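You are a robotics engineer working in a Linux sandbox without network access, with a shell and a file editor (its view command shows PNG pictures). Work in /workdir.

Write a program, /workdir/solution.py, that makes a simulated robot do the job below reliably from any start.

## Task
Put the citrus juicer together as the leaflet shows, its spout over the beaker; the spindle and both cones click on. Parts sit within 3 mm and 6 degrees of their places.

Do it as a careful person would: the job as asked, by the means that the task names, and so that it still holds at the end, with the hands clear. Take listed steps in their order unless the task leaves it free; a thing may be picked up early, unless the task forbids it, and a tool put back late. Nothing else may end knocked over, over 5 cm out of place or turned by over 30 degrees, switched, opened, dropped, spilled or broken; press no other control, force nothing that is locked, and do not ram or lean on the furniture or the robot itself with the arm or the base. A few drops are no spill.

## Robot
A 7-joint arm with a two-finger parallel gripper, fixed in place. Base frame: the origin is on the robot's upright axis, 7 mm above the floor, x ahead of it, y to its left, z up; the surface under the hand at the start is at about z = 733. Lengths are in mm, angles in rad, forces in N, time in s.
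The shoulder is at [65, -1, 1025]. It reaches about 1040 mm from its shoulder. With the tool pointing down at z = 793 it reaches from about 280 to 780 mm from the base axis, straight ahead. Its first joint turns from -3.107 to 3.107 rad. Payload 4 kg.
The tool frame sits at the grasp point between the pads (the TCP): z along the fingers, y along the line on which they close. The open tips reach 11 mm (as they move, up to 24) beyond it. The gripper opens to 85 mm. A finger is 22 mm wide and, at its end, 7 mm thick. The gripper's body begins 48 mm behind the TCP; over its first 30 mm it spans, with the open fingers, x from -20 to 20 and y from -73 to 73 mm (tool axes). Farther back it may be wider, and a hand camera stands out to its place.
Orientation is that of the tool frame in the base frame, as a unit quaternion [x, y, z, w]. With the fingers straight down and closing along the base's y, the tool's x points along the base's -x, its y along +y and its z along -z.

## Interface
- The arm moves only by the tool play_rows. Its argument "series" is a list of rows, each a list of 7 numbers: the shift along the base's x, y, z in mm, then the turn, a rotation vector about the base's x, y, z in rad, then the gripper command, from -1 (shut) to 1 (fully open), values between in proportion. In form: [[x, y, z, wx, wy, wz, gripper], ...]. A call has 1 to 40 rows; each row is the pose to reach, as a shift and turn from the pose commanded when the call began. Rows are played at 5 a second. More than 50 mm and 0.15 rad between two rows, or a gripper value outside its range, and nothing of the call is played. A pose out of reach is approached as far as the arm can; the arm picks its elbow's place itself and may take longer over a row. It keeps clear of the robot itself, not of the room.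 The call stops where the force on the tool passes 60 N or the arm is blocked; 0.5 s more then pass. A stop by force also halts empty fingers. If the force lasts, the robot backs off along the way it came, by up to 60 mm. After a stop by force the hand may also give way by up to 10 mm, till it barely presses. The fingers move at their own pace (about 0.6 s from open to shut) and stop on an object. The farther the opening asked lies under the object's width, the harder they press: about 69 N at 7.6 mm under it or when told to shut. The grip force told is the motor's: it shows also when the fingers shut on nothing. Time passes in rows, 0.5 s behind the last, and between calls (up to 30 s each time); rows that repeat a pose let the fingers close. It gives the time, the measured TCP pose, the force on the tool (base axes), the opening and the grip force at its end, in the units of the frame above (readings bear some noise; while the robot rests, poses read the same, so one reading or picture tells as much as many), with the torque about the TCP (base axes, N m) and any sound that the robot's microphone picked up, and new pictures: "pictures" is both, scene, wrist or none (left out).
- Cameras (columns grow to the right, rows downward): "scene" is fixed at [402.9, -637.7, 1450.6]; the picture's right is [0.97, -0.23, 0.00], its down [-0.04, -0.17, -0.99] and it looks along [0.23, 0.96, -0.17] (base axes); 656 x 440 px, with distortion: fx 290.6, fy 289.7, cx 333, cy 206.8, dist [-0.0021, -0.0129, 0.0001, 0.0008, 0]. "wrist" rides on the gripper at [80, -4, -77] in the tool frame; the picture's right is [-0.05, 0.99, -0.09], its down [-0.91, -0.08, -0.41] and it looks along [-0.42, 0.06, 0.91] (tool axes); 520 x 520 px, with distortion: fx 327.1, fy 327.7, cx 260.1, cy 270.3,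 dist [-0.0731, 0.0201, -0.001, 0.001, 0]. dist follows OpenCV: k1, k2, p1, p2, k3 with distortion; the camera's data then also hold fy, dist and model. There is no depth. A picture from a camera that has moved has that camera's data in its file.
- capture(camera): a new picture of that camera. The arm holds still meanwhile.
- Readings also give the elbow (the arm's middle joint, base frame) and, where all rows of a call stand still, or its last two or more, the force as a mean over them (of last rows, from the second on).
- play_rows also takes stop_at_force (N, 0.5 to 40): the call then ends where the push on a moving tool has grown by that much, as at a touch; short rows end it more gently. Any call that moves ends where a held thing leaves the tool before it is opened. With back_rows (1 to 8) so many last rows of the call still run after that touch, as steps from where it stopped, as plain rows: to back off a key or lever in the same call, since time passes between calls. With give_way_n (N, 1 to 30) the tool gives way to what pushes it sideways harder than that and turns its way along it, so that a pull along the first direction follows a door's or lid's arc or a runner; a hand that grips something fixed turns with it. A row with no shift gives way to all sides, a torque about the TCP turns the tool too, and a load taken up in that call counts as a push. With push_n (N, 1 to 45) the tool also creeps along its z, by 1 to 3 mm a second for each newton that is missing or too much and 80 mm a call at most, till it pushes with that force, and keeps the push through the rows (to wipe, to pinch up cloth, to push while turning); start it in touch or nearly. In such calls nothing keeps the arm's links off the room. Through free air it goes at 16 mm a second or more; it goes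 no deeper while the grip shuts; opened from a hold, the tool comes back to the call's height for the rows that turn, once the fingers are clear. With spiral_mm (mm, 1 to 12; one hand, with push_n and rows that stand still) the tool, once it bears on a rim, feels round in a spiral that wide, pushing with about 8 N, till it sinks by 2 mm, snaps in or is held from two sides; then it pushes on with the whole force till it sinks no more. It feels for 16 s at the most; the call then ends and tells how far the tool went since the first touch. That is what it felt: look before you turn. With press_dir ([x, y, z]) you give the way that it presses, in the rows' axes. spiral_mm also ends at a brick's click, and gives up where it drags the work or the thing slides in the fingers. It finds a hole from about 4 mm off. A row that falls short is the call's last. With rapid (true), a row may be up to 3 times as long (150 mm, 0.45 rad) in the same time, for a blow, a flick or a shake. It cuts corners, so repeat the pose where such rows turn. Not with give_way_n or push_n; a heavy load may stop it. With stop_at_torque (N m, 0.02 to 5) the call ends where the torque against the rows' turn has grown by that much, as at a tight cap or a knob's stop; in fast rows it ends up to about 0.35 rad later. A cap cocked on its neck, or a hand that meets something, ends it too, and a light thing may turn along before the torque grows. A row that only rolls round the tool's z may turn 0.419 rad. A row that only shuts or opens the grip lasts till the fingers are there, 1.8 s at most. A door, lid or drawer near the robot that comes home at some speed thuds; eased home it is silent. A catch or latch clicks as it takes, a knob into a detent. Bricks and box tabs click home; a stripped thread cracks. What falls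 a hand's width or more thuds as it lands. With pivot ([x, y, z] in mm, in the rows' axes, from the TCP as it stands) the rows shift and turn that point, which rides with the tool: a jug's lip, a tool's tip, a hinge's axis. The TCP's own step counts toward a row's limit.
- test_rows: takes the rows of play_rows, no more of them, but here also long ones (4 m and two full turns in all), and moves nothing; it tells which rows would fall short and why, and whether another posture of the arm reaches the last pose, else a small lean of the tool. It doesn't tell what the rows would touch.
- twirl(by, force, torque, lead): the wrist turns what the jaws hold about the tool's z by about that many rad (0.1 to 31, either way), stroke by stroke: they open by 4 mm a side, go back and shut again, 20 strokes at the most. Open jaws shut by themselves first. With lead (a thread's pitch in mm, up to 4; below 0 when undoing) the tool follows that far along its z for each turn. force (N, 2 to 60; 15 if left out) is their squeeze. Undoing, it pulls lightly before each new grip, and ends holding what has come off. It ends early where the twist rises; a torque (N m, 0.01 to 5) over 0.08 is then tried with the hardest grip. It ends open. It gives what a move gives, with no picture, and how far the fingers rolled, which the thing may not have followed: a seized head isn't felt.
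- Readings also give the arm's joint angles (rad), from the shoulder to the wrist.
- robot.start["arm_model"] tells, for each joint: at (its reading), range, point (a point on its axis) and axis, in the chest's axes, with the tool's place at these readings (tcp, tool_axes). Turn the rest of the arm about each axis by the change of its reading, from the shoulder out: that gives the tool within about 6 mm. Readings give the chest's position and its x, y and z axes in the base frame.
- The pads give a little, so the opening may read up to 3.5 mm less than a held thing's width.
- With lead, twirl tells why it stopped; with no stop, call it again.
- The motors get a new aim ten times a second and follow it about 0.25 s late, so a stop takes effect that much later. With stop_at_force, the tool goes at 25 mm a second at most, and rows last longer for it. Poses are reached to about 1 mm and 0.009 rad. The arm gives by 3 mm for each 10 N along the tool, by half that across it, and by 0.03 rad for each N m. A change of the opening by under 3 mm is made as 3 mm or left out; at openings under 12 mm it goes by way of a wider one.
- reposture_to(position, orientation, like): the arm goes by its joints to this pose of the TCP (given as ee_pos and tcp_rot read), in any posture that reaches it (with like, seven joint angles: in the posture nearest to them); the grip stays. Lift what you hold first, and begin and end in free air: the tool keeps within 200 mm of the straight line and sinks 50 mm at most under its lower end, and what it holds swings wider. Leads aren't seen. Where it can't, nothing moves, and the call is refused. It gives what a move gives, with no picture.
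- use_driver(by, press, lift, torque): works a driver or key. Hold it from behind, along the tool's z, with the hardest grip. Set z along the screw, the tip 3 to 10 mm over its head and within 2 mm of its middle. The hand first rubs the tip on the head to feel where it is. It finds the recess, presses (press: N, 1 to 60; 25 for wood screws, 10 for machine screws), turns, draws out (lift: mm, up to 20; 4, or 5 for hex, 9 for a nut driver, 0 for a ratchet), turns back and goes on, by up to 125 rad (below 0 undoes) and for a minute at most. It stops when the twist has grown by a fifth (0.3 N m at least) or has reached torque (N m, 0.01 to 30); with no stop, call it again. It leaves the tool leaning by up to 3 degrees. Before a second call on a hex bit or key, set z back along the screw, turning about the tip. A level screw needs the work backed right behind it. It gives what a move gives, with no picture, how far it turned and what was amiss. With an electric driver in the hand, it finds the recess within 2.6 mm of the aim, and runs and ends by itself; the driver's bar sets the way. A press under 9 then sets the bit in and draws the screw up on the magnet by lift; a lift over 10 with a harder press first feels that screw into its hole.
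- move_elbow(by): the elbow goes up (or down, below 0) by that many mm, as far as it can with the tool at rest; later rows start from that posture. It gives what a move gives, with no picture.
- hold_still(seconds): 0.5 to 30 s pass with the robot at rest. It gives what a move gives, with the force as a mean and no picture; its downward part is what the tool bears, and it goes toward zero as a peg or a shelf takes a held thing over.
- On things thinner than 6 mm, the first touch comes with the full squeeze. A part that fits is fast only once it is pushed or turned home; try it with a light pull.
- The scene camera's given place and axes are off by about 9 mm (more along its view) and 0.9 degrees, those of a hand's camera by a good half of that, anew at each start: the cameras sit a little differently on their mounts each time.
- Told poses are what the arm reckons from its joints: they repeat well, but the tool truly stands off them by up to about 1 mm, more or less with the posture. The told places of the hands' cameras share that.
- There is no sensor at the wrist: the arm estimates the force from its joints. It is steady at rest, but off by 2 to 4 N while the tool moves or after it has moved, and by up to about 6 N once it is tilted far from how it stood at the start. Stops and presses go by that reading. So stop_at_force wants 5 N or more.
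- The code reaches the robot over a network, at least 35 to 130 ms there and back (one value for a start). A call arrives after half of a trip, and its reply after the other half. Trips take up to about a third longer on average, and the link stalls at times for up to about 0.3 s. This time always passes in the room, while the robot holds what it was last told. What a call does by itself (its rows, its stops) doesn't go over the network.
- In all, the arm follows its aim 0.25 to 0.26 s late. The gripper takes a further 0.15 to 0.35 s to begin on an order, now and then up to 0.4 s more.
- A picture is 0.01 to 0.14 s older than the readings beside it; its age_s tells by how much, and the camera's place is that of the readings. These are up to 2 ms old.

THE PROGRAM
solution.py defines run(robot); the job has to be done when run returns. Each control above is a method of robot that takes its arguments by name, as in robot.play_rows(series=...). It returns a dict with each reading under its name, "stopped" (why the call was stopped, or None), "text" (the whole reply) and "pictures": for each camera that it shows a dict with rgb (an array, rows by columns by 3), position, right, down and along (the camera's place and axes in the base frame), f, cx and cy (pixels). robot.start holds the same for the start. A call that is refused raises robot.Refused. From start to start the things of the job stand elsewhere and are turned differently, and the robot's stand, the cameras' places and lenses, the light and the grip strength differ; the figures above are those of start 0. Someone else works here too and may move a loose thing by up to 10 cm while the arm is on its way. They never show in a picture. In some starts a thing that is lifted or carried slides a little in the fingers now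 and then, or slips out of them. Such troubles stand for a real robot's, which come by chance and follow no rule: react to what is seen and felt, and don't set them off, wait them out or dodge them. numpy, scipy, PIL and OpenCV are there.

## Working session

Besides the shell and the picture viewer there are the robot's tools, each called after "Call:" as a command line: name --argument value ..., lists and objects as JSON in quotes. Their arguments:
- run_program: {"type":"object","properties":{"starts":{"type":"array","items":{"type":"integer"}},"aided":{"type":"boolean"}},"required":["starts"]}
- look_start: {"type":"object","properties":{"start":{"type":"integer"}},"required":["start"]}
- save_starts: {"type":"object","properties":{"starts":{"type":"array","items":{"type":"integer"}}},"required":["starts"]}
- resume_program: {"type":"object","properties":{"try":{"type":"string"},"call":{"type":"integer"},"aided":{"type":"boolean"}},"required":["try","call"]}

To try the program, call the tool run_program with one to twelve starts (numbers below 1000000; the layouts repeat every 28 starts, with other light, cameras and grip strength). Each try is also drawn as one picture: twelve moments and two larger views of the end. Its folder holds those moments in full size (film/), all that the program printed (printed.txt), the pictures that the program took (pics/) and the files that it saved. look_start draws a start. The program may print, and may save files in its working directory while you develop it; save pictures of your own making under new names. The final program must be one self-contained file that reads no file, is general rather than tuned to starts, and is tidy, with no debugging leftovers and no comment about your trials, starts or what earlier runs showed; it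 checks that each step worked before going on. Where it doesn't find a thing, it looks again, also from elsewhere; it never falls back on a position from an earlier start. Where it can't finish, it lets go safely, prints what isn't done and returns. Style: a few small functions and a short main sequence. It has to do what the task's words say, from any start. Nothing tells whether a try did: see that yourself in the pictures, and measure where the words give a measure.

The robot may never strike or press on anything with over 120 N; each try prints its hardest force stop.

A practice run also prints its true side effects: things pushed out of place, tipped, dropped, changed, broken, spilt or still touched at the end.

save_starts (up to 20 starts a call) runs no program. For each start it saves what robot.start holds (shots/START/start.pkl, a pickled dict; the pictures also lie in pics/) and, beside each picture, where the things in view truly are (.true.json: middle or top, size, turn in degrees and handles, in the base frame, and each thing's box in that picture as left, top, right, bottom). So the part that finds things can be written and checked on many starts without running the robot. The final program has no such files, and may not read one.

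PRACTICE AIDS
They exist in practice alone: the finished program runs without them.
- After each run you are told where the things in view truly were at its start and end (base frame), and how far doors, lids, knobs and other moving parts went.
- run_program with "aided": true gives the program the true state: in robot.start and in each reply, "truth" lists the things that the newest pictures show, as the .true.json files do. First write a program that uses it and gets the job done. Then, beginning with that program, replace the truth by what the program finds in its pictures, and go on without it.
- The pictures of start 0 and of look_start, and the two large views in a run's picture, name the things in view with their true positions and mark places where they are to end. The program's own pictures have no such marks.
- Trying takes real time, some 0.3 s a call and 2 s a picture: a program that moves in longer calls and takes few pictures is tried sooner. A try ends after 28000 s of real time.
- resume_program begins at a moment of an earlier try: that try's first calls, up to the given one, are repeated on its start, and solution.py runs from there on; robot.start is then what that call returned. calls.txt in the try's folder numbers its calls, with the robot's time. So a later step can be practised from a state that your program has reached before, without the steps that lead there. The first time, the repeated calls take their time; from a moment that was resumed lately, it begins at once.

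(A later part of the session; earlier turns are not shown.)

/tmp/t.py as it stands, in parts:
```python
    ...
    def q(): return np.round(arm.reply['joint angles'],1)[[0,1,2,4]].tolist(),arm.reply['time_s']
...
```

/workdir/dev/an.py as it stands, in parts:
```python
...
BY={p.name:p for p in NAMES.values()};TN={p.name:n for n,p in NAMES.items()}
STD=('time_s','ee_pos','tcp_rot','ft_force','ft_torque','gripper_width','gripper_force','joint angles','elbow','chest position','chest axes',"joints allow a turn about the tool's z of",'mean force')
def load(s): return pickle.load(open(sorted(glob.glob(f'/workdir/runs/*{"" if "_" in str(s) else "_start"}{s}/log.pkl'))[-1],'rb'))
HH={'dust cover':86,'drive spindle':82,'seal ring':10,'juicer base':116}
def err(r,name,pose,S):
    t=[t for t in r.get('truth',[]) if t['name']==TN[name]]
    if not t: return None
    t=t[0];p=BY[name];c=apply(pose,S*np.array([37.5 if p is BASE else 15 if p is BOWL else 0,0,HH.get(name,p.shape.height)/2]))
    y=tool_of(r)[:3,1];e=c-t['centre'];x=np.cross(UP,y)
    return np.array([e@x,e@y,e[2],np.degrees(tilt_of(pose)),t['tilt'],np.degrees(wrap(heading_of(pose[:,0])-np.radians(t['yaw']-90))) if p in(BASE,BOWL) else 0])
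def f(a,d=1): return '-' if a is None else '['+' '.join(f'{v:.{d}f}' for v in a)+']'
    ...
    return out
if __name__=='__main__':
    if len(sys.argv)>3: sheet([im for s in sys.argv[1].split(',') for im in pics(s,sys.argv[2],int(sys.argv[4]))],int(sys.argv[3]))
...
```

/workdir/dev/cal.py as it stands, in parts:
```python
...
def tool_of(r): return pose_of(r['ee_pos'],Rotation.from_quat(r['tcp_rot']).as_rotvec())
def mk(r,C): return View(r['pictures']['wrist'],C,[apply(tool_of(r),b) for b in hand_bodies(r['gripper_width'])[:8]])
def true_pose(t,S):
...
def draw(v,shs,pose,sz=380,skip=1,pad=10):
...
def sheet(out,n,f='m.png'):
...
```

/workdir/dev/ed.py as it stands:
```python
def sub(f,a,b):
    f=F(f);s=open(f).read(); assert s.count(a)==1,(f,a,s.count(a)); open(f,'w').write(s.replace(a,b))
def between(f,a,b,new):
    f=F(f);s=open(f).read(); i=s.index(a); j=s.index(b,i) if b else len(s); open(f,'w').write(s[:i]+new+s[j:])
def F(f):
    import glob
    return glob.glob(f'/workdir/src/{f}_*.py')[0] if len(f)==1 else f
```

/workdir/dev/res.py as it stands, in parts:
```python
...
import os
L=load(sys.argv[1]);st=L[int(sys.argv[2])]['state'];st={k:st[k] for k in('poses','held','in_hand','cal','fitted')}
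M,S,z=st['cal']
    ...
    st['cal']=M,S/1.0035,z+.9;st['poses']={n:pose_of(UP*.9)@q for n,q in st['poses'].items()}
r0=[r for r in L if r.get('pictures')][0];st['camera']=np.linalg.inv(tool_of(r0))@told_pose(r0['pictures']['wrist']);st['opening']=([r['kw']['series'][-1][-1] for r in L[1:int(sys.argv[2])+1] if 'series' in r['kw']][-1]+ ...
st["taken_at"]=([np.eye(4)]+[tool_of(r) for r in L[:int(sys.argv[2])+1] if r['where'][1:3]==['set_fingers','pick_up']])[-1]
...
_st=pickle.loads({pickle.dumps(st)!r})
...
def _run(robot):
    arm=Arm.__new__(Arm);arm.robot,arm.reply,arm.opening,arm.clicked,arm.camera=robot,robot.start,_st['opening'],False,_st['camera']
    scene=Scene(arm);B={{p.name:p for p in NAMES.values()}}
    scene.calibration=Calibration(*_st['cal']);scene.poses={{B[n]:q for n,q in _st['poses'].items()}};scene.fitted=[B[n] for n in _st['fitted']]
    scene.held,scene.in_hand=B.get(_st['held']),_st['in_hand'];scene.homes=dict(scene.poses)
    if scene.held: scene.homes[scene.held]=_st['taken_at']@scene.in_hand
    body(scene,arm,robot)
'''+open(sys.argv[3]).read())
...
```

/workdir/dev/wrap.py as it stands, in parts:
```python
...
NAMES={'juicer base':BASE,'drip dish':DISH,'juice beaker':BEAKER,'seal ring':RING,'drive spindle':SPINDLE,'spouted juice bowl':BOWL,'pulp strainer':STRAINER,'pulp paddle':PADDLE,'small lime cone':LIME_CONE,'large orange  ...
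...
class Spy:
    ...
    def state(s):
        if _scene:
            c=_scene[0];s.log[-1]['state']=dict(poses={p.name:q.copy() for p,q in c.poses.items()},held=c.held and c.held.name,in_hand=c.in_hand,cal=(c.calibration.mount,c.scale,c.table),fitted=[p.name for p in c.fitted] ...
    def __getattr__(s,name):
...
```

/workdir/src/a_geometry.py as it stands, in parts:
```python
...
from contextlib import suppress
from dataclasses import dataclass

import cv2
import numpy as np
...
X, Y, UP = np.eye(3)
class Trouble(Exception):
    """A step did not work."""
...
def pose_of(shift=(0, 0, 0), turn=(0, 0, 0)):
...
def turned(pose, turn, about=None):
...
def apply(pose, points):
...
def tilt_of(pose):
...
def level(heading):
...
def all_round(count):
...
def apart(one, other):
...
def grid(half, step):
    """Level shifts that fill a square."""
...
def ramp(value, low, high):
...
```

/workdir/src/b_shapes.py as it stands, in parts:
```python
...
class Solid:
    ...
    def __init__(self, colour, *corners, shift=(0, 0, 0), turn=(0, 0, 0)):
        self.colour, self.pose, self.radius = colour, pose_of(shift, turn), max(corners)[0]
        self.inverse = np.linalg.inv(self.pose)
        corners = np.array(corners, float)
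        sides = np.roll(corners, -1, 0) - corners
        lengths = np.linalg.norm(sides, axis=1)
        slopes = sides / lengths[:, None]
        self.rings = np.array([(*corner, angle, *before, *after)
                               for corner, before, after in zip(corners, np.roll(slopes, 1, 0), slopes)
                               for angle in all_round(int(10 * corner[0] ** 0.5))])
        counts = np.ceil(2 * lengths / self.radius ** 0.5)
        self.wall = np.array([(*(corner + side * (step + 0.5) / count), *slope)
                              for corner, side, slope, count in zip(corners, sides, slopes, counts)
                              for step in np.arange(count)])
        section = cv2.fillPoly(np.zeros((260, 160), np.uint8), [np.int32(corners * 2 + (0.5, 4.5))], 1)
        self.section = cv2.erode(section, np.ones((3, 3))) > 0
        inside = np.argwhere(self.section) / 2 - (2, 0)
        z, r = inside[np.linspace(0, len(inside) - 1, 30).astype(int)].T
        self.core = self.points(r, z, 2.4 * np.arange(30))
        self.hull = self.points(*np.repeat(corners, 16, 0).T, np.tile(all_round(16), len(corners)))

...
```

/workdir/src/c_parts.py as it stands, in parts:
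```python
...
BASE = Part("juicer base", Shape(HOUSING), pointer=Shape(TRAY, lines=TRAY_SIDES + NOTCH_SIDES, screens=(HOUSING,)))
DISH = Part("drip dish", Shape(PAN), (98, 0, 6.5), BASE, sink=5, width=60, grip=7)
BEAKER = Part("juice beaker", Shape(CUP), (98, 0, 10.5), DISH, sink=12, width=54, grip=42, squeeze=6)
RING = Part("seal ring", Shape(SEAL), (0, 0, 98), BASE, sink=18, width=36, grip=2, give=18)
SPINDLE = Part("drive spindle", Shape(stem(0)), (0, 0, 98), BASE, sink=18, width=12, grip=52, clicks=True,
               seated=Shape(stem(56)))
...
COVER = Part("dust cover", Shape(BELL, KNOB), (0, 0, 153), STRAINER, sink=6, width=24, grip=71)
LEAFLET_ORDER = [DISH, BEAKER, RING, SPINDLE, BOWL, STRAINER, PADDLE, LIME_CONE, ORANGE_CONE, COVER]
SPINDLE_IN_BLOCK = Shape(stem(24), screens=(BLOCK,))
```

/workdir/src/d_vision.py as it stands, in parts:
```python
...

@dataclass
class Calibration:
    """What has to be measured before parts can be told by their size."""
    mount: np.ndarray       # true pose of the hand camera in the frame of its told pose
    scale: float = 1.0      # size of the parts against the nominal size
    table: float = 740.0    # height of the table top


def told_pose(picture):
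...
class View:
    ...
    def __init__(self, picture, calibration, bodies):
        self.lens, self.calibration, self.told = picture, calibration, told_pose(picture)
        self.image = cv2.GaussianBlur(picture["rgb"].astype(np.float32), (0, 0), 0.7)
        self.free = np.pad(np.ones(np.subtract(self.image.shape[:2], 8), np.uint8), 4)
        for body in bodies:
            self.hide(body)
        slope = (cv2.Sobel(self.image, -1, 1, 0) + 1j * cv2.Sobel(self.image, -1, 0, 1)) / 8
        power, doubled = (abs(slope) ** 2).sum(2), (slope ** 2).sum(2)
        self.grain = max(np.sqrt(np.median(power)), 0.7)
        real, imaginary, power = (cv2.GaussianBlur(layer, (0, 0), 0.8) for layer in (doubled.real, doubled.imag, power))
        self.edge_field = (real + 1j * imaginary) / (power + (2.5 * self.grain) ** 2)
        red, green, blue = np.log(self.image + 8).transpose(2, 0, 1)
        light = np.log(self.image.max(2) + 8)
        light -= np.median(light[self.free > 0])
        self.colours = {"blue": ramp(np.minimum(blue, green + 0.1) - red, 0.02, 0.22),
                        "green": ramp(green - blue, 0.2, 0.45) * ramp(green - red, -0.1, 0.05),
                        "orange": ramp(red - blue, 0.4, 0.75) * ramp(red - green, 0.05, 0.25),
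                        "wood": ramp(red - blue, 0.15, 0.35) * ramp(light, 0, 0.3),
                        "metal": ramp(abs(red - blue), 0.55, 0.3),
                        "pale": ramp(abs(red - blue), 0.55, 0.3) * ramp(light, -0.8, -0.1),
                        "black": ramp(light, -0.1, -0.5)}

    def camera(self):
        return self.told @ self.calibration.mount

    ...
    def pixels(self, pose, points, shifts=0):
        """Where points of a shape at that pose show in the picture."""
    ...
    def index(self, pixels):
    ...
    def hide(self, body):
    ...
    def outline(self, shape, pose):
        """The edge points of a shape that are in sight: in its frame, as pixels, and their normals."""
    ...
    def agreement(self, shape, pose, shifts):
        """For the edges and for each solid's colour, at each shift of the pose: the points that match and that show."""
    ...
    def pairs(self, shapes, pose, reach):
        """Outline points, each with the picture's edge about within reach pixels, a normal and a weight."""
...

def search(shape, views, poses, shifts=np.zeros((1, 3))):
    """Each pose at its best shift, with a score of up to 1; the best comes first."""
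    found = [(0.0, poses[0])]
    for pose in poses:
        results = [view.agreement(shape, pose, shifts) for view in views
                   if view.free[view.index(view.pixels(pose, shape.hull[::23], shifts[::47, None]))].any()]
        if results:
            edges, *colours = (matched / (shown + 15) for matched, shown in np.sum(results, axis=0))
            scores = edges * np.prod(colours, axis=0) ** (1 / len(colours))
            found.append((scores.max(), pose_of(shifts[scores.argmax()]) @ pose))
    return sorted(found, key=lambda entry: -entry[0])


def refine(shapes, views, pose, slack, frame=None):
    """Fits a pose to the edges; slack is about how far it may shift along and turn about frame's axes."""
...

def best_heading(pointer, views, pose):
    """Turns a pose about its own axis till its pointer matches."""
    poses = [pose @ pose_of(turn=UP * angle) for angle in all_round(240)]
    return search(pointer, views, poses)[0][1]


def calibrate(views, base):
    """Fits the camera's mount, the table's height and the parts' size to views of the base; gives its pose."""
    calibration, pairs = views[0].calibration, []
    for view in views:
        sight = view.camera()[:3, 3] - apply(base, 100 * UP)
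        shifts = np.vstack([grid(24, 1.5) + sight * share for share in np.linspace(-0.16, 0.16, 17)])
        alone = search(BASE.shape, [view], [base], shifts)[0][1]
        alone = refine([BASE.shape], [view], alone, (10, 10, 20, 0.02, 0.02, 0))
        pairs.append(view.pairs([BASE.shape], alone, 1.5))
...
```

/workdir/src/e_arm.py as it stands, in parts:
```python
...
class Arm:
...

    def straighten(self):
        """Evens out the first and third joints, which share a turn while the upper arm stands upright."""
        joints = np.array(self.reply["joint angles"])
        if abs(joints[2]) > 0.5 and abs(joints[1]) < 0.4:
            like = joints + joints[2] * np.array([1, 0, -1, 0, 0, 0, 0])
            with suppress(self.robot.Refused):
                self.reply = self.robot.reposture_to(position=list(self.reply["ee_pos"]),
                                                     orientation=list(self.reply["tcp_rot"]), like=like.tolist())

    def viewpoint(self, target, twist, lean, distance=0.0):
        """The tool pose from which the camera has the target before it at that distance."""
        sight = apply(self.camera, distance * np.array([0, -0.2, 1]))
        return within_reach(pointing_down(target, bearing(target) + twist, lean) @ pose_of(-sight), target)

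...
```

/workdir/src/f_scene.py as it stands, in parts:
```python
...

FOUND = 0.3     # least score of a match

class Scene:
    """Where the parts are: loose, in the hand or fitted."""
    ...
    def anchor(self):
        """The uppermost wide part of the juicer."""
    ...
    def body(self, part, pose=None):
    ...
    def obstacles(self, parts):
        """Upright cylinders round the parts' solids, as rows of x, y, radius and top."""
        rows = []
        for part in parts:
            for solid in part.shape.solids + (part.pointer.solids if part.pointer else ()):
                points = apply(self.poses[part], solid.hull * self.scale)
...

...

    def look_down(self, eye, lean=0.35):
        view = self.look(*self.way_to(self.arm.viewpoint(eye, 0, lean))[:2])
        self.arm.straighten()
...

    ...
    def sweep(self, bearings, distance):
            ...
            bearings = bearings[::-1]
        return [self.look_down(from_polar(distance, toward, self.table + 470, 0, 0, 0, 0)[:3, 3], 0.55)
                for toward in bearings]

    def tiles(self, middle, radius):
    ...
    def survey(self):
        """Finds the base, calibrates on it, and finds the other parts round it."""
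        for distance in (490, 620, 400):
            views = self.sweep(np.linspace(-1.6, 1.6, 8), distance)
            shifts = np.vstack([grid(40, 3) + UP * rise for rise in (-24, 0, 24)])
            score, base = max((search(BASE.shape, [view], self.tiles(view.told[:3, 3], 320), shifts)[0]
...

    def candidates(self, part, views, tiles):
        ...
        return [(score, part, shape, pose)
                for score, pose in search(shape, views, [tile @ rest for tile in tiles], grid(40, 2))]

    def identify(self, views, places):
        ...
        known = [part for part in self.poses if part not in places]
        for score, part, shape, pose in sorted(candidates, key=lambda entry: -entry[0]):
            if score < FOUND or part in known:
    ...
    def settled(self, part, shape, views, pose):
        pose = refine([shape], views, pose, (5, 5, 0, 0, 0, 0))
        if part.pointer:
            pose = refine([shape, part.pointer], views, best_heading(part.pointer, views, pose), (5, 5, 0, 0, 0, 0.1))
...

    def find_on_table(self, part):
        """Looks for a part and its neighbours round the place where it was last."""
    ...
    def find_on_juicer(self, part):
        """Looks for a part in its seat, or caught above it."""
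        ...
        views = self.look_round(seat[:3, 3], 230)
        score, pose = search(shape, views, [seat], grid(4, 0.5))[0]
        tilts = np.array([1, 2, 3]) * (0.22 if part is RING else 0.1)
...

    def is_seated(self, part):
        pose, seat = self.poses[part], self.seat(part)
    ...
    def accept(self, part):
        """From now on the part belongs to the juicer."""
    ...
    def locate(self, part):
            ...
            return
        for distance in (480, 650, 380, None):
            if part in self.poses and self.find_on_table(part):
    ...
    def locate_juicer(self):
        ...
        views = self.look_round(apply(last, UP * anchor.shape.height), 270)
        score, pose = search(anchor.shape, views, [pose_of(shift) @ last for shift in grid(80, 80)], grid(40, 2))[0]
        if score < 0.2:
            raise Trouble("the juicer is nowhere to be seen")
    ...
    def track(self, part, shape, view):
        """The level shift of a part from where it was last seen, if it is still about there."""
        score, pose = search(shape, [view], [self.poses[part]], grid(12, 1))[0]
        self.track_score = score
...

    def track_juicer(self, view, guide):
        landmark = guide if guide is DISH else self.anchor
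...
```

```bash
cd /workdir/dev && cat > /tmp/e.py <<'EOF'
from ed import *
sub('a','from dataclasses import dataclass\n','from dataclasses import dataclass\nfrom functools import cached_property\n')
sub('d','''    table: float = 740.0    # height of the table top
''','''    table: float = 740.0    # height of the table top
    cast: tuple = (0, 0, 0)  # logarithm of the colour in which grey shows
''')
between('d','        red, green, blue = np.log','    def camera(self)','''
    @cached_property
    def colours(self):
        red, green, blue = (np.log(self.image + 8) - self.calibration.cast).transpose(2, 0, 1)
        light = np.log(self.image.max(2) + 8)
        light -= np.median(light[self.free > 0])
        return {"blue": ramp(np.minimum(blue, green + 0.1) - red, 0.04, 0.2),
                "green": ramp(green - blue, 0.15, 0.4) * ramp(green - red, -0.1, 0.05),
                "orange": ramp(red - blue, 0.35, 0.7) * ramp(red - green, 0.05, 0.25),
                "wood": ramp(red - blue, 0.1, 0.28) * ramp(light, 0, 0.3),
                "metal": ramp(abs(red - blue), 0.4, 0.2),
                "pale": ramp(abs(red - blue), 0.4, 0.2) * ramp(light, -0.8, -0.1),
                "black": ramp(light, -0.1, -0.5)}

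''')
sub('d','def calibrate(views','''def colour_cast(views):
    tones = np.log(np.vstack([view.image[::8, ::8].reshape(-1, 3) for view in views]) + 8)
    tones -= tones.mean(1, keepdims=True)
    return np.median(tones[np.ptp(tones, axis=1) < 0.3], axis=0)


def calibrate(views''')
sub('f','''        for distance in (490, 620, 400):
            views = self.sweep(np.linspace(-1.6, 1.6, 8), distance)
''','''        for distance in (640, 540, 720):
            views = self.sweep(np.linspace(-1.6, 1.6, 8), distance)
            self.calibration.cast = colour_cast(views)
''')
sub('f','self.table + 470, 0, 0, 0, 0)[:3, 3], 0.55)\n                for toward in bearings]','self.table + 470, 0, 0, 0, 0)[:3, 3]) for toward in bearings]')
sub('f','def look_down(self, eye, lean=0.35):','def look_down(self, eye):')
sub('f','self.arm.viewpoint(eye, 0, lean)','self.arm.viewpoint(eye, 0, 0.35)')
sub('f','(480, 650, 380, None)','(640, 480, None)')
between('e','    def straighten','    def viewpoint','''    def straighten(self):
        """Brings the elbow back up where it has drifted aside."""
        if abs(self.reply["joint angles"][2]) > 0.5:
            with suppress(self.robot.Refused):
                self.reply = self.robot.move_elbow(by=300)

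''')
sub('wrap.py','cal=(c.calibration.mount,c.scale,c.table)','cal=(c.calibration.mount,c.scale,c.table,c.calibration.cast),homes={p.name:q.copy() for p,q in c.homes.items()}')
sub('an.py','''def load(s): return pickle.load(open(sorted(glob.glob(f'/workdir/runs/*{"" if "_" in str(s) else "_start"}{s}/log.pkl'))[-1],'rb'))''','''def load(s):
    p=sorted(glob.glob(f'/workdir/runs/*{"" if "_" in str(s) else "_start"}{s}/log.pkl'))[-1];L=pickle.load(open(p,'rb'))
    if len(L[-1]['state']['cal'])==3:
        cast=colour_cast([mk(r,Calibration(np.eye(4))) for r in L[1:12] if r.get('pictures')]);old=p.split('/')[-2]<'014'
        for r in L:
            st=r['state'];M,S,z=st['cal'];st['cal']=M,S/(1+.0035*old),z+.9*old,cast;st['poses']={n:pose_of(UP*.9*old)@q for n,q in st['poses'].items()}
    return L''')
between('res.py',"L=load(sys","r0=[r for","L=load(sys.argv[1]);st=L[int(sys.argv[2])]['state'];st={k:st.get(k) for k in('poses','held','in_hand','cal','fitted','homes')}\n")
sub('res.py',"    body(scene,arm,robot)","    scene.homes.update({B[n]:q for n,q in (_st['homes'] or {}).items()})\n    body(scene,arm,robot)")
EOF
PYTHONPATH=. python /tmp/e.py; python - <<'EOF'
from an import *
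out=[]
for s,i in (('025_start144',113),('025_start149',104)):
    L=load(s);r=L[i];st=r['state'];v=mk(r,Calibration(*st['cal']));p=BY[st['held']];v.hide(apply(tool_of(r)@st['in_hand'],p.shape.hull*st['cal'][1]))
    for P in (L[i-1]['state']['poses']['juicer base'],st['poses']['juicer base']):
        out.append(draw(v,[BASE.shape],P,400,1,10));print([(a/(b+15)).round(2) for a,b in v.agreement(BASE.shape,P,np.zeros((1,3)))],err(r,'juicer base',P,st['cal'][1]).round(1))
sheet(out,4)
EOF
```

```text
[array([0.55]), array([0.47])] [ 0.4 -0.4 -0.6  0.   0.  -0.1]
[array([0.55]), array([0.59])] [-3.   4.  -0.6  0.   0.  -0.1]
[array([0.72]), array([0.49])] [-0.2 -0.2 -0.1  0.   0.  -0.5]
[array([0.53]), array([0.66])] [-5.2  1.  -0.1  0.   0.  -0.5]
```

View /workdir/dev/m.png

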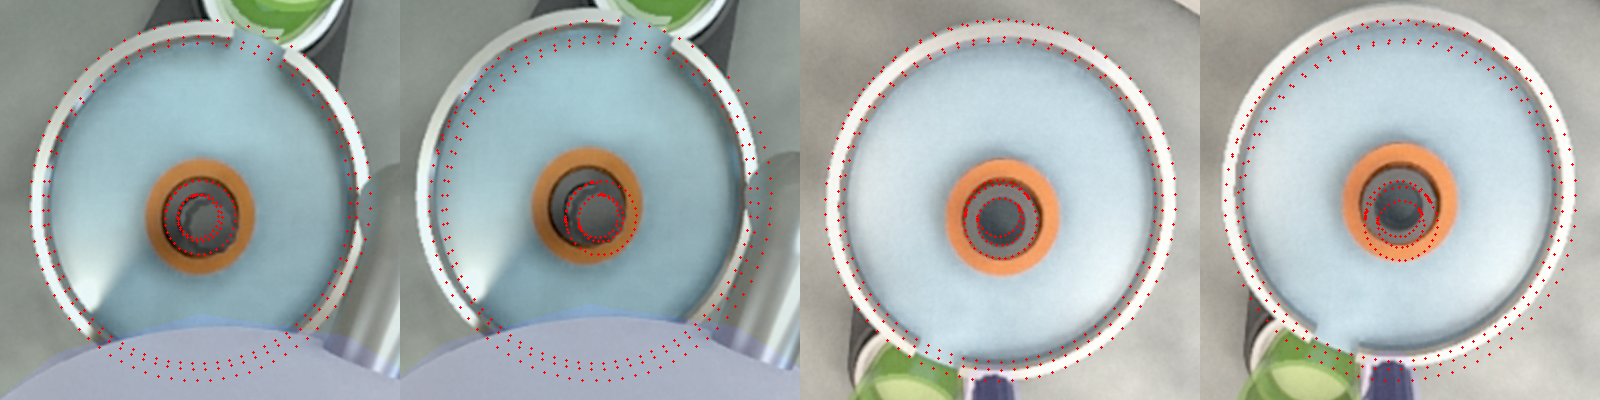

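```bash
cd /workdir/dev && cat > /tmp/e.py <<'EOF'
from ed import *
sub('d','''def best_heading(''','''def closeness(shape, views, pose):
    """The share of a shape's outline that lies right on an edge."""
    near, shown = 0, 15
    for view in views:
        points, found, normals, weights = view.pairs([shape], pose, 1)
        near += weights @ np.exp(-((view.pixels(pose, points) - found) ** 2).sum(1))
        shown += view.free[view.index(view.outline(shape, pose)[1])].sum()
    return near / shown


def best_heading(''')
sub('b','''        inside = np.argwhere(self.section) / 2 - (2, 0)
        z, r = inside[np.linspace(0, len(inside) - 1, 30).astype(int)].T
''','''        z, r = np.random.default_rng(0).choice(np.argwhere(self.section) / 2 - (2, 0), 30).T
''')
EOF
PYTHONPATH=. python /tmp/e.py; cat > bench1.py <<'EOF'
"""true vs false scores on the table"""
from an import *
from multiprocessing import Pool
RUNS=[p.split('/')[-2] for p in sorted(glob.glob('/workdir/runs/*/log.pkl')) if p.split('/')[-2][:3] in sys.argv[1].split(',')]
def job(n):
    L=load(n);out=[];seen=set()
    P=[(i,r) for i,r in enumerate(L) if r.get('pictures') and 'find_on_table' in r['where']]
    for k in range(0,len(P)-2,3):
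        i,r=P[k+2];st=r['state']
        if r['part'] in seen: continue
        seen.add(r['part']);C=Calibration(*st['cal']);V=[mk(q,C) for _,q in P[k:k+3]];sc=Scene(None);sc.calibration=C
        T={t['name']:t for _,q in P[k:k+3] for t in q['truth']}
        if TN[r['part']] not in T: continue
        mid=np.array(T[TN[r['part']]]['centre'])
        for p in LEAFLET_ORDER:
            if p.name!=r['part'] and (k//3+LEAFLET_ORDER.index(p))%3: continue
            for s,_,sh,pose in sc.candidates(p,V,sc.tiles(mid,160))[:3]:
                if s<.12: continue
                pose=refine([sh],V,pose,(5,5,0,0,0,0));m=min(T,key=lambda m:np.linalg.norm(pose[:2,3]-T[m]['centre'][:2]));d=np.linalg.norm(pose[:2,3]-T[m]['centre'][:2])
                ok=TN[p.name] in T and apart(pose,true_pose(T[TN[p.name]],C.scale))<3
                out.append((p.name,'true' if ok else 'self' if m==TN[p.name] and d<40 else 'part' if m in NAMES and d<NAMES[m].shape.radius+40*('base' in m) else 'free',s,closeness(sh,V,pose),n,i,m))
    return out
if __name__=='__main__':
    R=sum(Pool(2).map(job,RUNS),[]);pickle.dump(R,open('b1.pkl','wb'))
    for p in LEAFLET_ORDER:
        o=[f'{p.name:14}']
        for kind in('true','self','part','free'):
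            a=np.array([e[2:4] for e in R if e[:2]==(p.name,kind)])
            if len(a): o+=[kind,len(a),f(a.min(0),2)+f(np.median(a,0),2) if kind=='true' else f(a.max(0),2)]
        print(*o)
EOF
time OMP_NUM_THREADS=1 python bench1.py 013,025
```

```text
drip dish      true 18 [0.30 0.44][0.77 0.68] self 2 [0.27 0.48] part 36 [0.52 0.37] free 25 [0.43 0.35]
juice beaker   true 15 [0.44 0.51][0.56 0.62] self 2 [0.51 0.40] part 7 [0.57 0.39]
seal ring      true 19 [0.76 0.69][0.84 0.78] self 2 [0.32 0.34] part 33 [0.29 0.22]
drive spindle  true 18 [0.30 0.71][0.60 0.79] self 1 [0.16 0.47] free 2 [0.13 0.31]
juice bowl     true 5 [0.70 0.69][0.73 0.74] self 2 [0.24 0.16] part 28 [0.39 0.25] free 9 [0.18 0.24]
pulp strainer  true 3 [0.68 0.58][0.76 0.76] self 1 [0.23 0.27] part 25 [0.52 0.33] free 14 [0.22 0.24]
pulp paddle    true 7 [0.29 0.49][0.46 0.67] part 37 [0.34 0.36] free 21 [0.22 0.41]
lime cone      true 8 [0.34 0.67][0.72 0.70] self 2 [0.32 0.27] part 10 [0.69 0.40]
orange cone    true 17 [0.25 0.60][0.68 0.69] self 5 [0.28 0.31] part 2 [0.20 0.29] free 8 [0.27 0.30]
dust cover     true 7 [0.37 0.57][0.63 0.64] part 37 [0.49 0.38] free 32 [0.25 0.34]
real	1m20.080s
user	2m22.359s
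sys	0m0.859s
```

```bash
cd /workdir/dev && cat > /tmp/e.py <<'EOF'
from ed import *
sub('d','''def best_heading(''','''def matches(shape, views, poses, shifts, slack=LEVEL_SLACK):
    """The best few results of a search, fitted to the edges and scored by their closeness."""
    fits = [refine([shape], views, pose, slack) for score, pose in search(shape, views, poses, shifts)[:8] if score > 0.1]
    return best_first([(closeness(shape, views, pose), pose) for pose in fits] + [(0.0, poses[0])])


def best_heading(''')
sub('d','''    return sorted(found, key=lambda entry: -entry[0])
''','''    return best_first(found)
''')
sub('d','''def search(shape, views, poses, shifts=np.zeros((1, 3))):''','''def best_first(entries):
    return sorted(entries, key=lambda entry: -entry[0])


def search(shape, views, poses, shifts):''')
sub('d','search(pointer, views, poses)[0][1]','search(pointer, views, poses, grid(0, 1))[0][1]')
sub('d','''@dataclass
class Calibration''','''LEVEL_SLACK = (5, 5, 0, 0, 0, 0)
FULL_SLACK = (3, 3, 3, 0.1, 0.1, 0.1)


@dataclass
class Calibration''')
sub('f','FOUND = 0.3 ','FOUND = 0.42')
sub('f','for score, pose in search(shape, views, [tile @ rest','for score, pose in matches(shape, views, [tile @ rest')
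sub('f','sorted(candidates, key=lambda entry: -entry[0])','best_first(candidates)')
sub('f','''        pose = refine([shape], views, pose, (5, 5, 0, 0, 0, 0))
        if part.pointer''','''        if part.pointer''')
between('f','        score, pose = search(shape, views, [seat], grid(4','    def is_seated','''        score, pose = matches(shape, views, [seat], grid(3, 0.5), (2, 2, 3, 0.02, 0.02, 0))[0]
        tilts = np.array([1, 2, 3]) * (0.22 if part is RING else 0.1)
        tilted = [seat] + [turned(seat, tilt * axis) for tilt in tilts for axis in level(all_round(12))]
        shifts = np.vstack([grid(9, 1.5) + UP * rise for rise in range(3, int(part.sink) + 12, 3)])
        other_score, other_pose = matches(shape, views, tilted, shifts, FULL_SLACK)[0]
        self.checked = [score, other_score]
        if 0.9 * other_score > score:
            score, pose = other_score, other_pose
        if score > 0.3:
            self.poses[part] = self.settled(part, shape, views, pose)
        self.checked += [self.poses.get(part), seat]
        return score > 0.3

''')
sub('f','''        score, pose = search(anchor.shape, views, [pose_of(shift) @ last for shift in grid(80, 80)], grid(40, 2))[0]
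        if score < 0.2:''','''        score, pose = matches(anchor.shape, views, [pose_of(shift) @ last for shift in grid(120, 8)], grid(4, 2))[0]
        if score < 0.3:''')
between('f','        score, pose = search(shape, [view], [self.poses[part]]','    def track_juicer','''        last = self.poses[part]
        score, pose = matches(shape, [view], [pose_of(shift) @ last for shift in grid(8, 4)], grid(2, 1))[0]
        self.track_score = score
        if score < 0.3:
            raise Trouble(f"the {part.name} is not where it was")
        return pose @ np.linalg.inv(last)

''')
EOF
PYTHONPATH=. python /tmp/e.py; cat > bench2.py <<'EOF'
"""replays track / find_on_juicer on logged pictures"""
from an import *
from multiprocessing import Pool
RUNS=[p.split('/')[-2] for p in sorted(glob.glob('/workdir/runs/*/log.pkl')) if p.split('/')[-2][:3] in sys.argv[1].split(',')]
def restore(st):
    sc=Scene(None);sc.calibration=Calibration(*st['cal']);sc.poses={BY[n]:q.copy() for n,q in st['poses'].items()};sc.fitted=[BY[n] for n in st['fitted']];return sc
def job(n):
    L=load(n);out=[];seen={}
    P=[(i,r) for i,r in enumerate(L) if r.get('pictures') and r['part']]
    for k,(i,r) in enumerate(P):
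        p=BY[r['part']];sc=restore(L[i-1]['state']);st=r['state'];S=sc.scale;key=(r['part'],r['where'][3]);seen[key]=seen.get(key,0)+1
        if r['where'][3] in('pick_up','line_up') and seen[key]<3 and not r['stopped']:
            v=mk(r,sc.calibration)
            if st['held']: v.hide(apply(tool_of(r)@st['in_hand'],p.shape.hull*S));q=DISH if p is BEAKER else sc.anchor
            else: q=p
            sh=SPINDLE_IN_BLOCK if q is SPINDLE else q.shape;last=sc.poses[q]
            try: e=err(r,q.name,sc.track(q,sh,v)@last,S)
            except Trouble: e=None
            s=sc.track_score;sc.poses[q]=pose_of((25,15,0))@last
            with suppress(Trouble): sc.track(q,sh,v)
            out.append((r['where'][3],p.name,s,sc.track_score,np.nan if e is None else np.hypot(*e[:2]),n,i))
        if st['checked'] and 'locate' not in r['where']:
            V=[mk(q,sc.calibration) for _,q in P[k-2:k+1]];sc.look_round=lambda *a:V;ok=sc.find_on_juicer(p);c=sc.checked;e=err(r,p.name,c[2],S);t=[t for t in r['truth'] if t['name']==TN[p.name]]
            d=(c[2]-c[3])[:3,3];seated=sc.is_seated(p);nxt=np.nan
            if seated and p is not COVER:
                sc.accept(p);q=LEAFLET_ORDER[LEAFLET_ORDER.index(p)+1];sc.find_on_juicer(q);nxt=max(sc.checked[:2])
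            out.append(('check',p.name,c[0],c[1],np.hypot(*d[:2]),d[2],tilt_of(c[2])*p.shape.radius,nxt,n,i,seated,e))
    return out
if __name__=='__main__':
    R=sum(Pool(2).map(job,RUNS,1),[]);pickle.dump(R,open('b2.pkl','wb'))
    for kind in('pick_up','line_up','check'):
      print(kind,'score false err' if kind!='check' else 'seat other xy z tiltmm nextabsent')
      for p in LEAFLET_ORDER:
        a=np.array([e[2:8 if kind=='check' else 5] for e in R if e[:2]==(kind,p.name) and (kind!='check' or e[10])])
        if len(a): print(f' {p.name:14}',len(a),f(np.nanmin(a,0),2),f(np.nanmedian(a,0),2),f(np.nanmax(a,0),2))
    for e in R:
        if e[0]=='check' and not e[10]: print(e[1],f(e[2:7],2),e[8:10],f(e[11]))
        if e[0]!='check' and not e[4]<1.8: print(e[:2],f(e[2:5],2),e[5:])
EOF
time OMP_NUM_THREADS=1 python -W ignore bench2.py 013,025
```

```text
multiprocessing.pool.RemoteTraceback: 
"""
Traceback (most recent call last):
  File "/workdir/dev/bench2.py", line 16, in job
    sh=SPINDLE_IN_BLOCK if q is SPINDLE else q.shape;last=sc.poses[q]
                                                          ~~~~~~~~^^^
KeyError: Part(name='seal ring', shape=<cal.Shape object at 0x7faa08ea0d60>, seat=(0, 0, 98), guide=Part(name='juicer base', shape=<cal.Shape object at 0x7faa091feba0>, seat=(0, 0, 0), guide=None, sink=0, width=0, grip=0, offset=0, squeeze=85, give=0, clicks=False, pointer=<cal.Shape object at 0x7faa08e4e850>, seated=None), sink=18, width=36, grip=2, offset=0, squeeze=85, give=18, clicks=False, pointer=None, seated=None)
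"""

The above exception was the direct cause of the following exception:

Traceback (most recent call last):
  File "/workdir/dev/bench2.py", line 30, in <module>
    R=sum(Pool(2).map(job,RUNS,1),[]);pickle.dump(R,open('b2.pkl','wb'))
          ~~~~~~~~~~~^^^^^^^^^^^^
KeyError: Part(name='seal ring', shape=<cal.Shape object at 0x7faa08f13110>, seat=(0, 0, 98), guide=Part(name='juicer base', shape=<cal.Shape object at 0x7faa08986570>, seat=(0, 0, 0), guide=None, sink=0, width=0, grip=0, offset=0, squeeze=85, give=0, clicks=False, pointer=<cal.Shape object at 0x7faa08986780>, seated=None), sink=18, width=36, grip=2, offset=0, squeeze=85, give=18, clicks=False, pointer=None, seated=None)

real	1m38.346s
user	3m6.790s
sys	0m1.118s
```

```bash
cd /workdir/dev && sed -i 's/            sh=SPINDLE_IN_BLOCK if q is SPINDLE else q.shape;last/            if q not in sc.poses: continue\n&/' bench2.py; time OMP_NUM_THREADS=1 python -W ignore bench2.py 013,025 2>&1 | tail -80 | cut -c1-200
```

```text
pick_up score false err
 drip dish      20 [0.34 0.00 0.06] [0.68 0.12 0.73] [0.81 0.19 3.18]
 juice beaker   16 [0.00 0.00 0.31] [0.67 0.00 0.72] [0.78 0.00 1.83]
 seal ring      22 [0.00 0.00 0.28] [0.62 0.00 0.64] [0.75 0.00 1.70]
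 drive spindle  7 [0.68 0.00 0.53] [0.72 0.00 1.01] [0.77 0.22 1.75]
 juice bowl     6 [0.51 0.00 0.35] [0.59 0.06 0.49] [0.63 0.13 0.62]
 pulp strainer  2 [0.61 0.00 0.16] [0.63 0.07 0.27] [0.64 0.14 0.38]
 pulp paddle    2 [0.57 0.00 0.24] [0.57 0.00 0.47] [0.58 0.00 0.69]
 lime cone      2 [0.54 0.00 0.09] [0.56 0.00 0.28] [0.58 0.00 0.46]
 orange cone    2 [0.58 0.08 0.24] [0.61 0.12 0.57] [0.63 0.16 0.91]
 dust cover     3 [0.43 0.00 0.67] [0.53 0.13 0.91] [0.58 0.15 1.95]
line_up score false err
 drip dish      18 [0.50 0.00 0.13] [0.59 0.18 0.77] [0.65 0.25 2.24]
 juice beaker   17 [0.50 0.17 0.17] [0.74 0.23 1.01] [0.80 0.32 2.81]
 seal ring      10 [0.52 0.00 0.13] [0.54 0.11 0.54] [0.62 0.14 1.25]
 drive spindle  6 [0.55 0.00 0.29] [0.59 0.17 0.45] [0.62 0.18 1.40]
 juice bowl     6 [0.33 0.00 0.37] [0.49 0.00 0.84] [0.55 0.14 3.69]
 pulp strainer  2 [0.45 0.00 0.59] [0.47 0.05 0.96] [0.48 0.10 1.34]
 pulp paddle    2 [0.51 0.00 0.29] [0.52 0.00 0.37] [0.54 0.00 0.45]
 lime cone      2 [0.53 0.00 0.37] [0.53 0.00 0.38] [0.54 0.00 0.39]
 orange cone    2 [0.40 0.00 0.29] [0.44 0.00 0.31] [0.48 0.00 0.34]
 dust cover     2 [0.48 0.00 0.24] [0.50 0.06 0.38] [0.51 0.13 0.52]
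check seat other xy z tiltmm nextabsent
 drip dish      15 [0.69 0.69 0.11 -0.39 0.02 0.00] [0.74 0.74 0.73 0.76 0.07 0.00] [0.79 0.79 1.14 1.54 0.15 0.00]
 juice beaker   15 [0.70 0.70 0.21 -0.78 0.02 0.00] [0.77 0.77 0.84 0.24 0.06 0.00] [0.81 0.81 1.38 1.06 0.09 0.00]
 seal ring      6 [0.54 0.52 0.27 -0.98 0.00 0.00] [0.58 0.58 0.70 -0.58 0.03 0.00] [0.59 0.59 1.49 -0.09 0.05 0.31]
 drive spindle  5 [0.00 0.27 0.18 -4.08 0.00 0.16] [0.69 0.69 0.34 -0.66 0.01 0.17] [0.72 0.72 1.67 0.84 0.05 0.21]
 juice bowl     2 [0.59 0.59 0.62 -0.44 0.15 0.26] [0.60 0.60 0.77 -0.28 0.16 0.27] [0.60 0.60 0.91 -0.12 0.17 0.29]
 pulp strainer  2 [0.64 0.64 0.17 0.64 0.21 0.42] [0.68 0.68 0.62 0.71 0.26 0.43] [0.73 0.73 1.07 0.78 0.30 0.44]
 pulp paddle    2 [0.43 0.46 0.36 -1.34 0.04 0.00] [0.48 0.49 0.70 -0.95 0.05 0.00] [0.52 0.53 1.05 -0.56 0.05 0.00]
 lime cone      2 [0.77 0.78 0.25 0.38 0.03 0.00] [0.78 0.78 0.53 0.91 0.04 0.00] [0.80 0.79 0.81 1.44 0.05 0.00]
 orange cone    2 [0.73 0.71 0.19 -0.96 0.05 0.25] [0.74 0.74 0.42 -0.49 0.07 0.28] [0.74 0.76 0.65 -0.02 0.08 0.30]
 dust cover     2 [0.45 0.46 1.37 0.24 0.30 nan] [0.49 0.49 1.64 0.38 0.77 nan] [0.52 0.52 1.91 0.51 1.24 nan]
('line_up', 'drip dish') [0.55 0.17 2.19] ('013_start141', 28)
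('pick_up', 'juice beaker') [0.00 0.00 nan] ('013_start148', 40)
('pick_up', 'dust cover') [0.43 0.13 1.95] ('013_start148', 272)
('line_up', 'drip dish') [0.59 0.21 2.24] ('013_start152', 27)
('line_up', 'juice beaker') [0.80 0.17 1.92] ('013_start152', 44)
('pick_up', 'drip dish') [0.34 0.15 3.18] ('025_start140', 23)
seal ring [0.45 0.75 1.34 12.49 11.16] ('025_start140', 109) [0.2 0.4 -0.4 35.5 36.0 0.0]
('pick_up', 'juice beaker') [0.66 0.00 1.83] ('025_start145', 41)
seal ring [0.47 0.70 0.55 12.95 8.84] ('025_start145', 82) [-1.1 -0.5 -0.2 28.1 29.0 0.0]
seal ring [0.54 0.69 1.07 7.33 4.59] ('025_start145', 96) [-0.7 -0.7 -0.4 14.6 16.0 0.0]
seal ring [0.55 0.71 1.06 6.81 4.57] ('025_start145', 110) [-0.7 -0.7 -0.9 14.5 16.0 0.0]
seal ring [0.53 0.70 1.00 6.89 4.55] ('025_start145', 124) [-0.7 -0.6 -0.8 14.5 16.0 0.0]
seal ring [0.53 0.70 1.20 7.03 4.49] ('025_start145', 138) [-0.8 -0.7 -0.6 14.3 16.0 0.0]
seal ring [0.53 0.68 1.07 6.97 4.43] ('025_start145', 152) [-0.8 -0.7 -0.7 14.1 16.0 0.0]
('line_up', 'juice beaker') [0.50 0.22 2.81] ('025_start147', 45)
('pick_up', 'seal ring') [0.00 0.00 nan] ('025_start147', 66)
seal ring [0.55 0.71 0.58 11.50 8.93] ('025_start147', 107) [-0.5 -0.4 -1.1 28.4 29.0 0.0]
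('line_up', 'juice bowl') [0.35 0.14 3.68] ('025_start147', 146)
('line_up', 'juice bowl') [0.33 0.00 3.69] ('025_start147', 162)
seal ring [0.49 0.67 0.15 11.20 7.24] ('025_start149', 81) [0.1 -0.2 -1.9 23.1 26.0 0.0]
seal ring [0.47 0.70 0.24 11.92 10.67] ('025_start151', 100) [0.1 -0.2 0.6 34.0 35.0 0.0]
seal ring [0.55 0.72 1.07 11.82 7.83] ('025_start151', 114) [-0.4 -0.1 -0.1 24.9 27.0 0.0]
seal ring [0.53 0.71 1.02 11.90 7.59] ('025_start151', 128) [0.1 0.4 0.0 24.2 26.0 0.0]
seal ring [0.55 0.72 1.20 12.52 7.64] ('025_start151', 142) [0.0 -0.4 0.6 24.3 26.0 0.0]
seal ring [0.54 0.73 1.42 11.82 7.29] ('025_start151', 156) [-0.1 -0.3 1.0 23.2 25.0 0.0]
seal ring [0.60 0.76 1.86 9.69 4.75] ('025_start151', 170) [-0.2 0.1 0.1 15.1 18.0 0.0]
seal ring [0.44 0.72 0.70 11.40 11.77] ('025_start156', 88) [-1.4 -0.2 -0.5 37.5 38.0 0.0]
seal ring [0.43 0.71 0.38 11.46 10.63] ('025_start156', 102) [-0.5 -0.4 -1.2 33.8 34.0 0.0]
seal ring [0.43 0.73 0.26 11.46 10.45] ('025_start156', 116) [-0.4 -0.6 -1.2 33.3 34.0 0.0]
seal ring [0.45 0.75 0.08 11.26 9.28] ('025_start156', 130) [-1.0 -0.2 -1.2 29.5 31.0 0.0]
seal ring [0.46 0.74 0.36 10.86 8.88] ('025_start156', 144) [-0.7 0.5 -1.6 28.3 29.0 0.0]
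seal ring [0.49 0.74 1.14 11.54 7.98] ('025_start156', 158) [-1.0 -0.2 -0.8 25.4 26.0 0.0]
real	1m38.465s
user	3m7.968s
sys	0m1.303s
```

```bash
cd /workdir/dev && python - <<'EOF'
import sys;sys.argv=['','']
from bench2 import *
out=[]
for s,i in (('025_start140',23),('025_start147',45),('025_start147',146),('013_start152',27),('025_start145',41)):
    L=load(s);r=L[i];st=r['state'];sc=restore(L[i-1]['state']);v=mk(r,sc.calibration);p=BY[r['part']];S=sc.scale
    if st['held']: v.hide(apply(tool_of(r)@st['in_hand'],p.shape.hull*S));q=DISH if p is BEAKER else sc.anchor
    else: q=p
    last=sc.poses[q];P=sc.track(q,q.shape,v)@last;R=refine([q.shape],[v],last,LEVEL_SLACK)
    out.append(draw(v,[q.shape],P,320,1,10))
    for Q in (last,R,P): print(s,[float((a/(b+15)).round(2)[0]) for a,b in v.agreement(q.shape,Q,np.zeros((1,3)))],closeness(q.shape,[v],Q).round(2),err(r,q.name,Q,S).round(1))
sheet(out,5)
EOF
```

```text
025_start140 [0.63, 0.89] 0.65 [ 0.3  0.2 -0.5  0.   0.   0. ]
025_start140 [0.63, 0.89] 0.65 [ 0.3  0.2 -0.5  0.   0.   0. ]
025_start140 [0.51, 0.89] 0.34 [-2.7 -1.8 -0.5  0.   0.   0. ]
025_start147 [0.68, 0.89] 0.62 [-0.7 -0.6 -1.3  0.   0.   0. ]
025_start147 [0.68, 0.89] 0.63 [-0.6 -0.7 -1.3  0.   0.   0. ]
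025_start147 [0.72, 0.89] 0.5 [ 2.6 -1.  -1.3  0.   0.   0. ]
025_start147 [0.55, 0.25] 0.44 [ 0.6  0.2 -0.9  0.   0.  -0.2]
025_start147 [0.55, 0.25] 0.44 [ 0.5  0.1 -0.9  0.   0.  -0.2]
025_start147 [0.5, 0.28] 0.35 [-3.7  0.5 -0.9  0.   0.  -0.2]
013_start152 [0.59, 0.78] 0.38 [-1.2  0.8  0.4  0.   0.  -0.1]
013_start152 [0.61, 0.8] 0.59 [-1.5  1.6  0.4  0.   0.  -0.1]
013_start152 [0.61, 0.8] 0.59 [-1.5  1.6  0.4  0.   0.  -0.1]
025_start145 [0.62, 0.82] 0.48 [ 0.3  1.4 -0.2  0.   0.   0. ]
025_start145 [0.64, 0.83] 0.65 [-0.1  1.8 -0.2  0.   0.   0. ]
025_start145 [0.64, 0.83] 0.66 [-0.1  1.8 -0.2  0.   0.   0. ]
```

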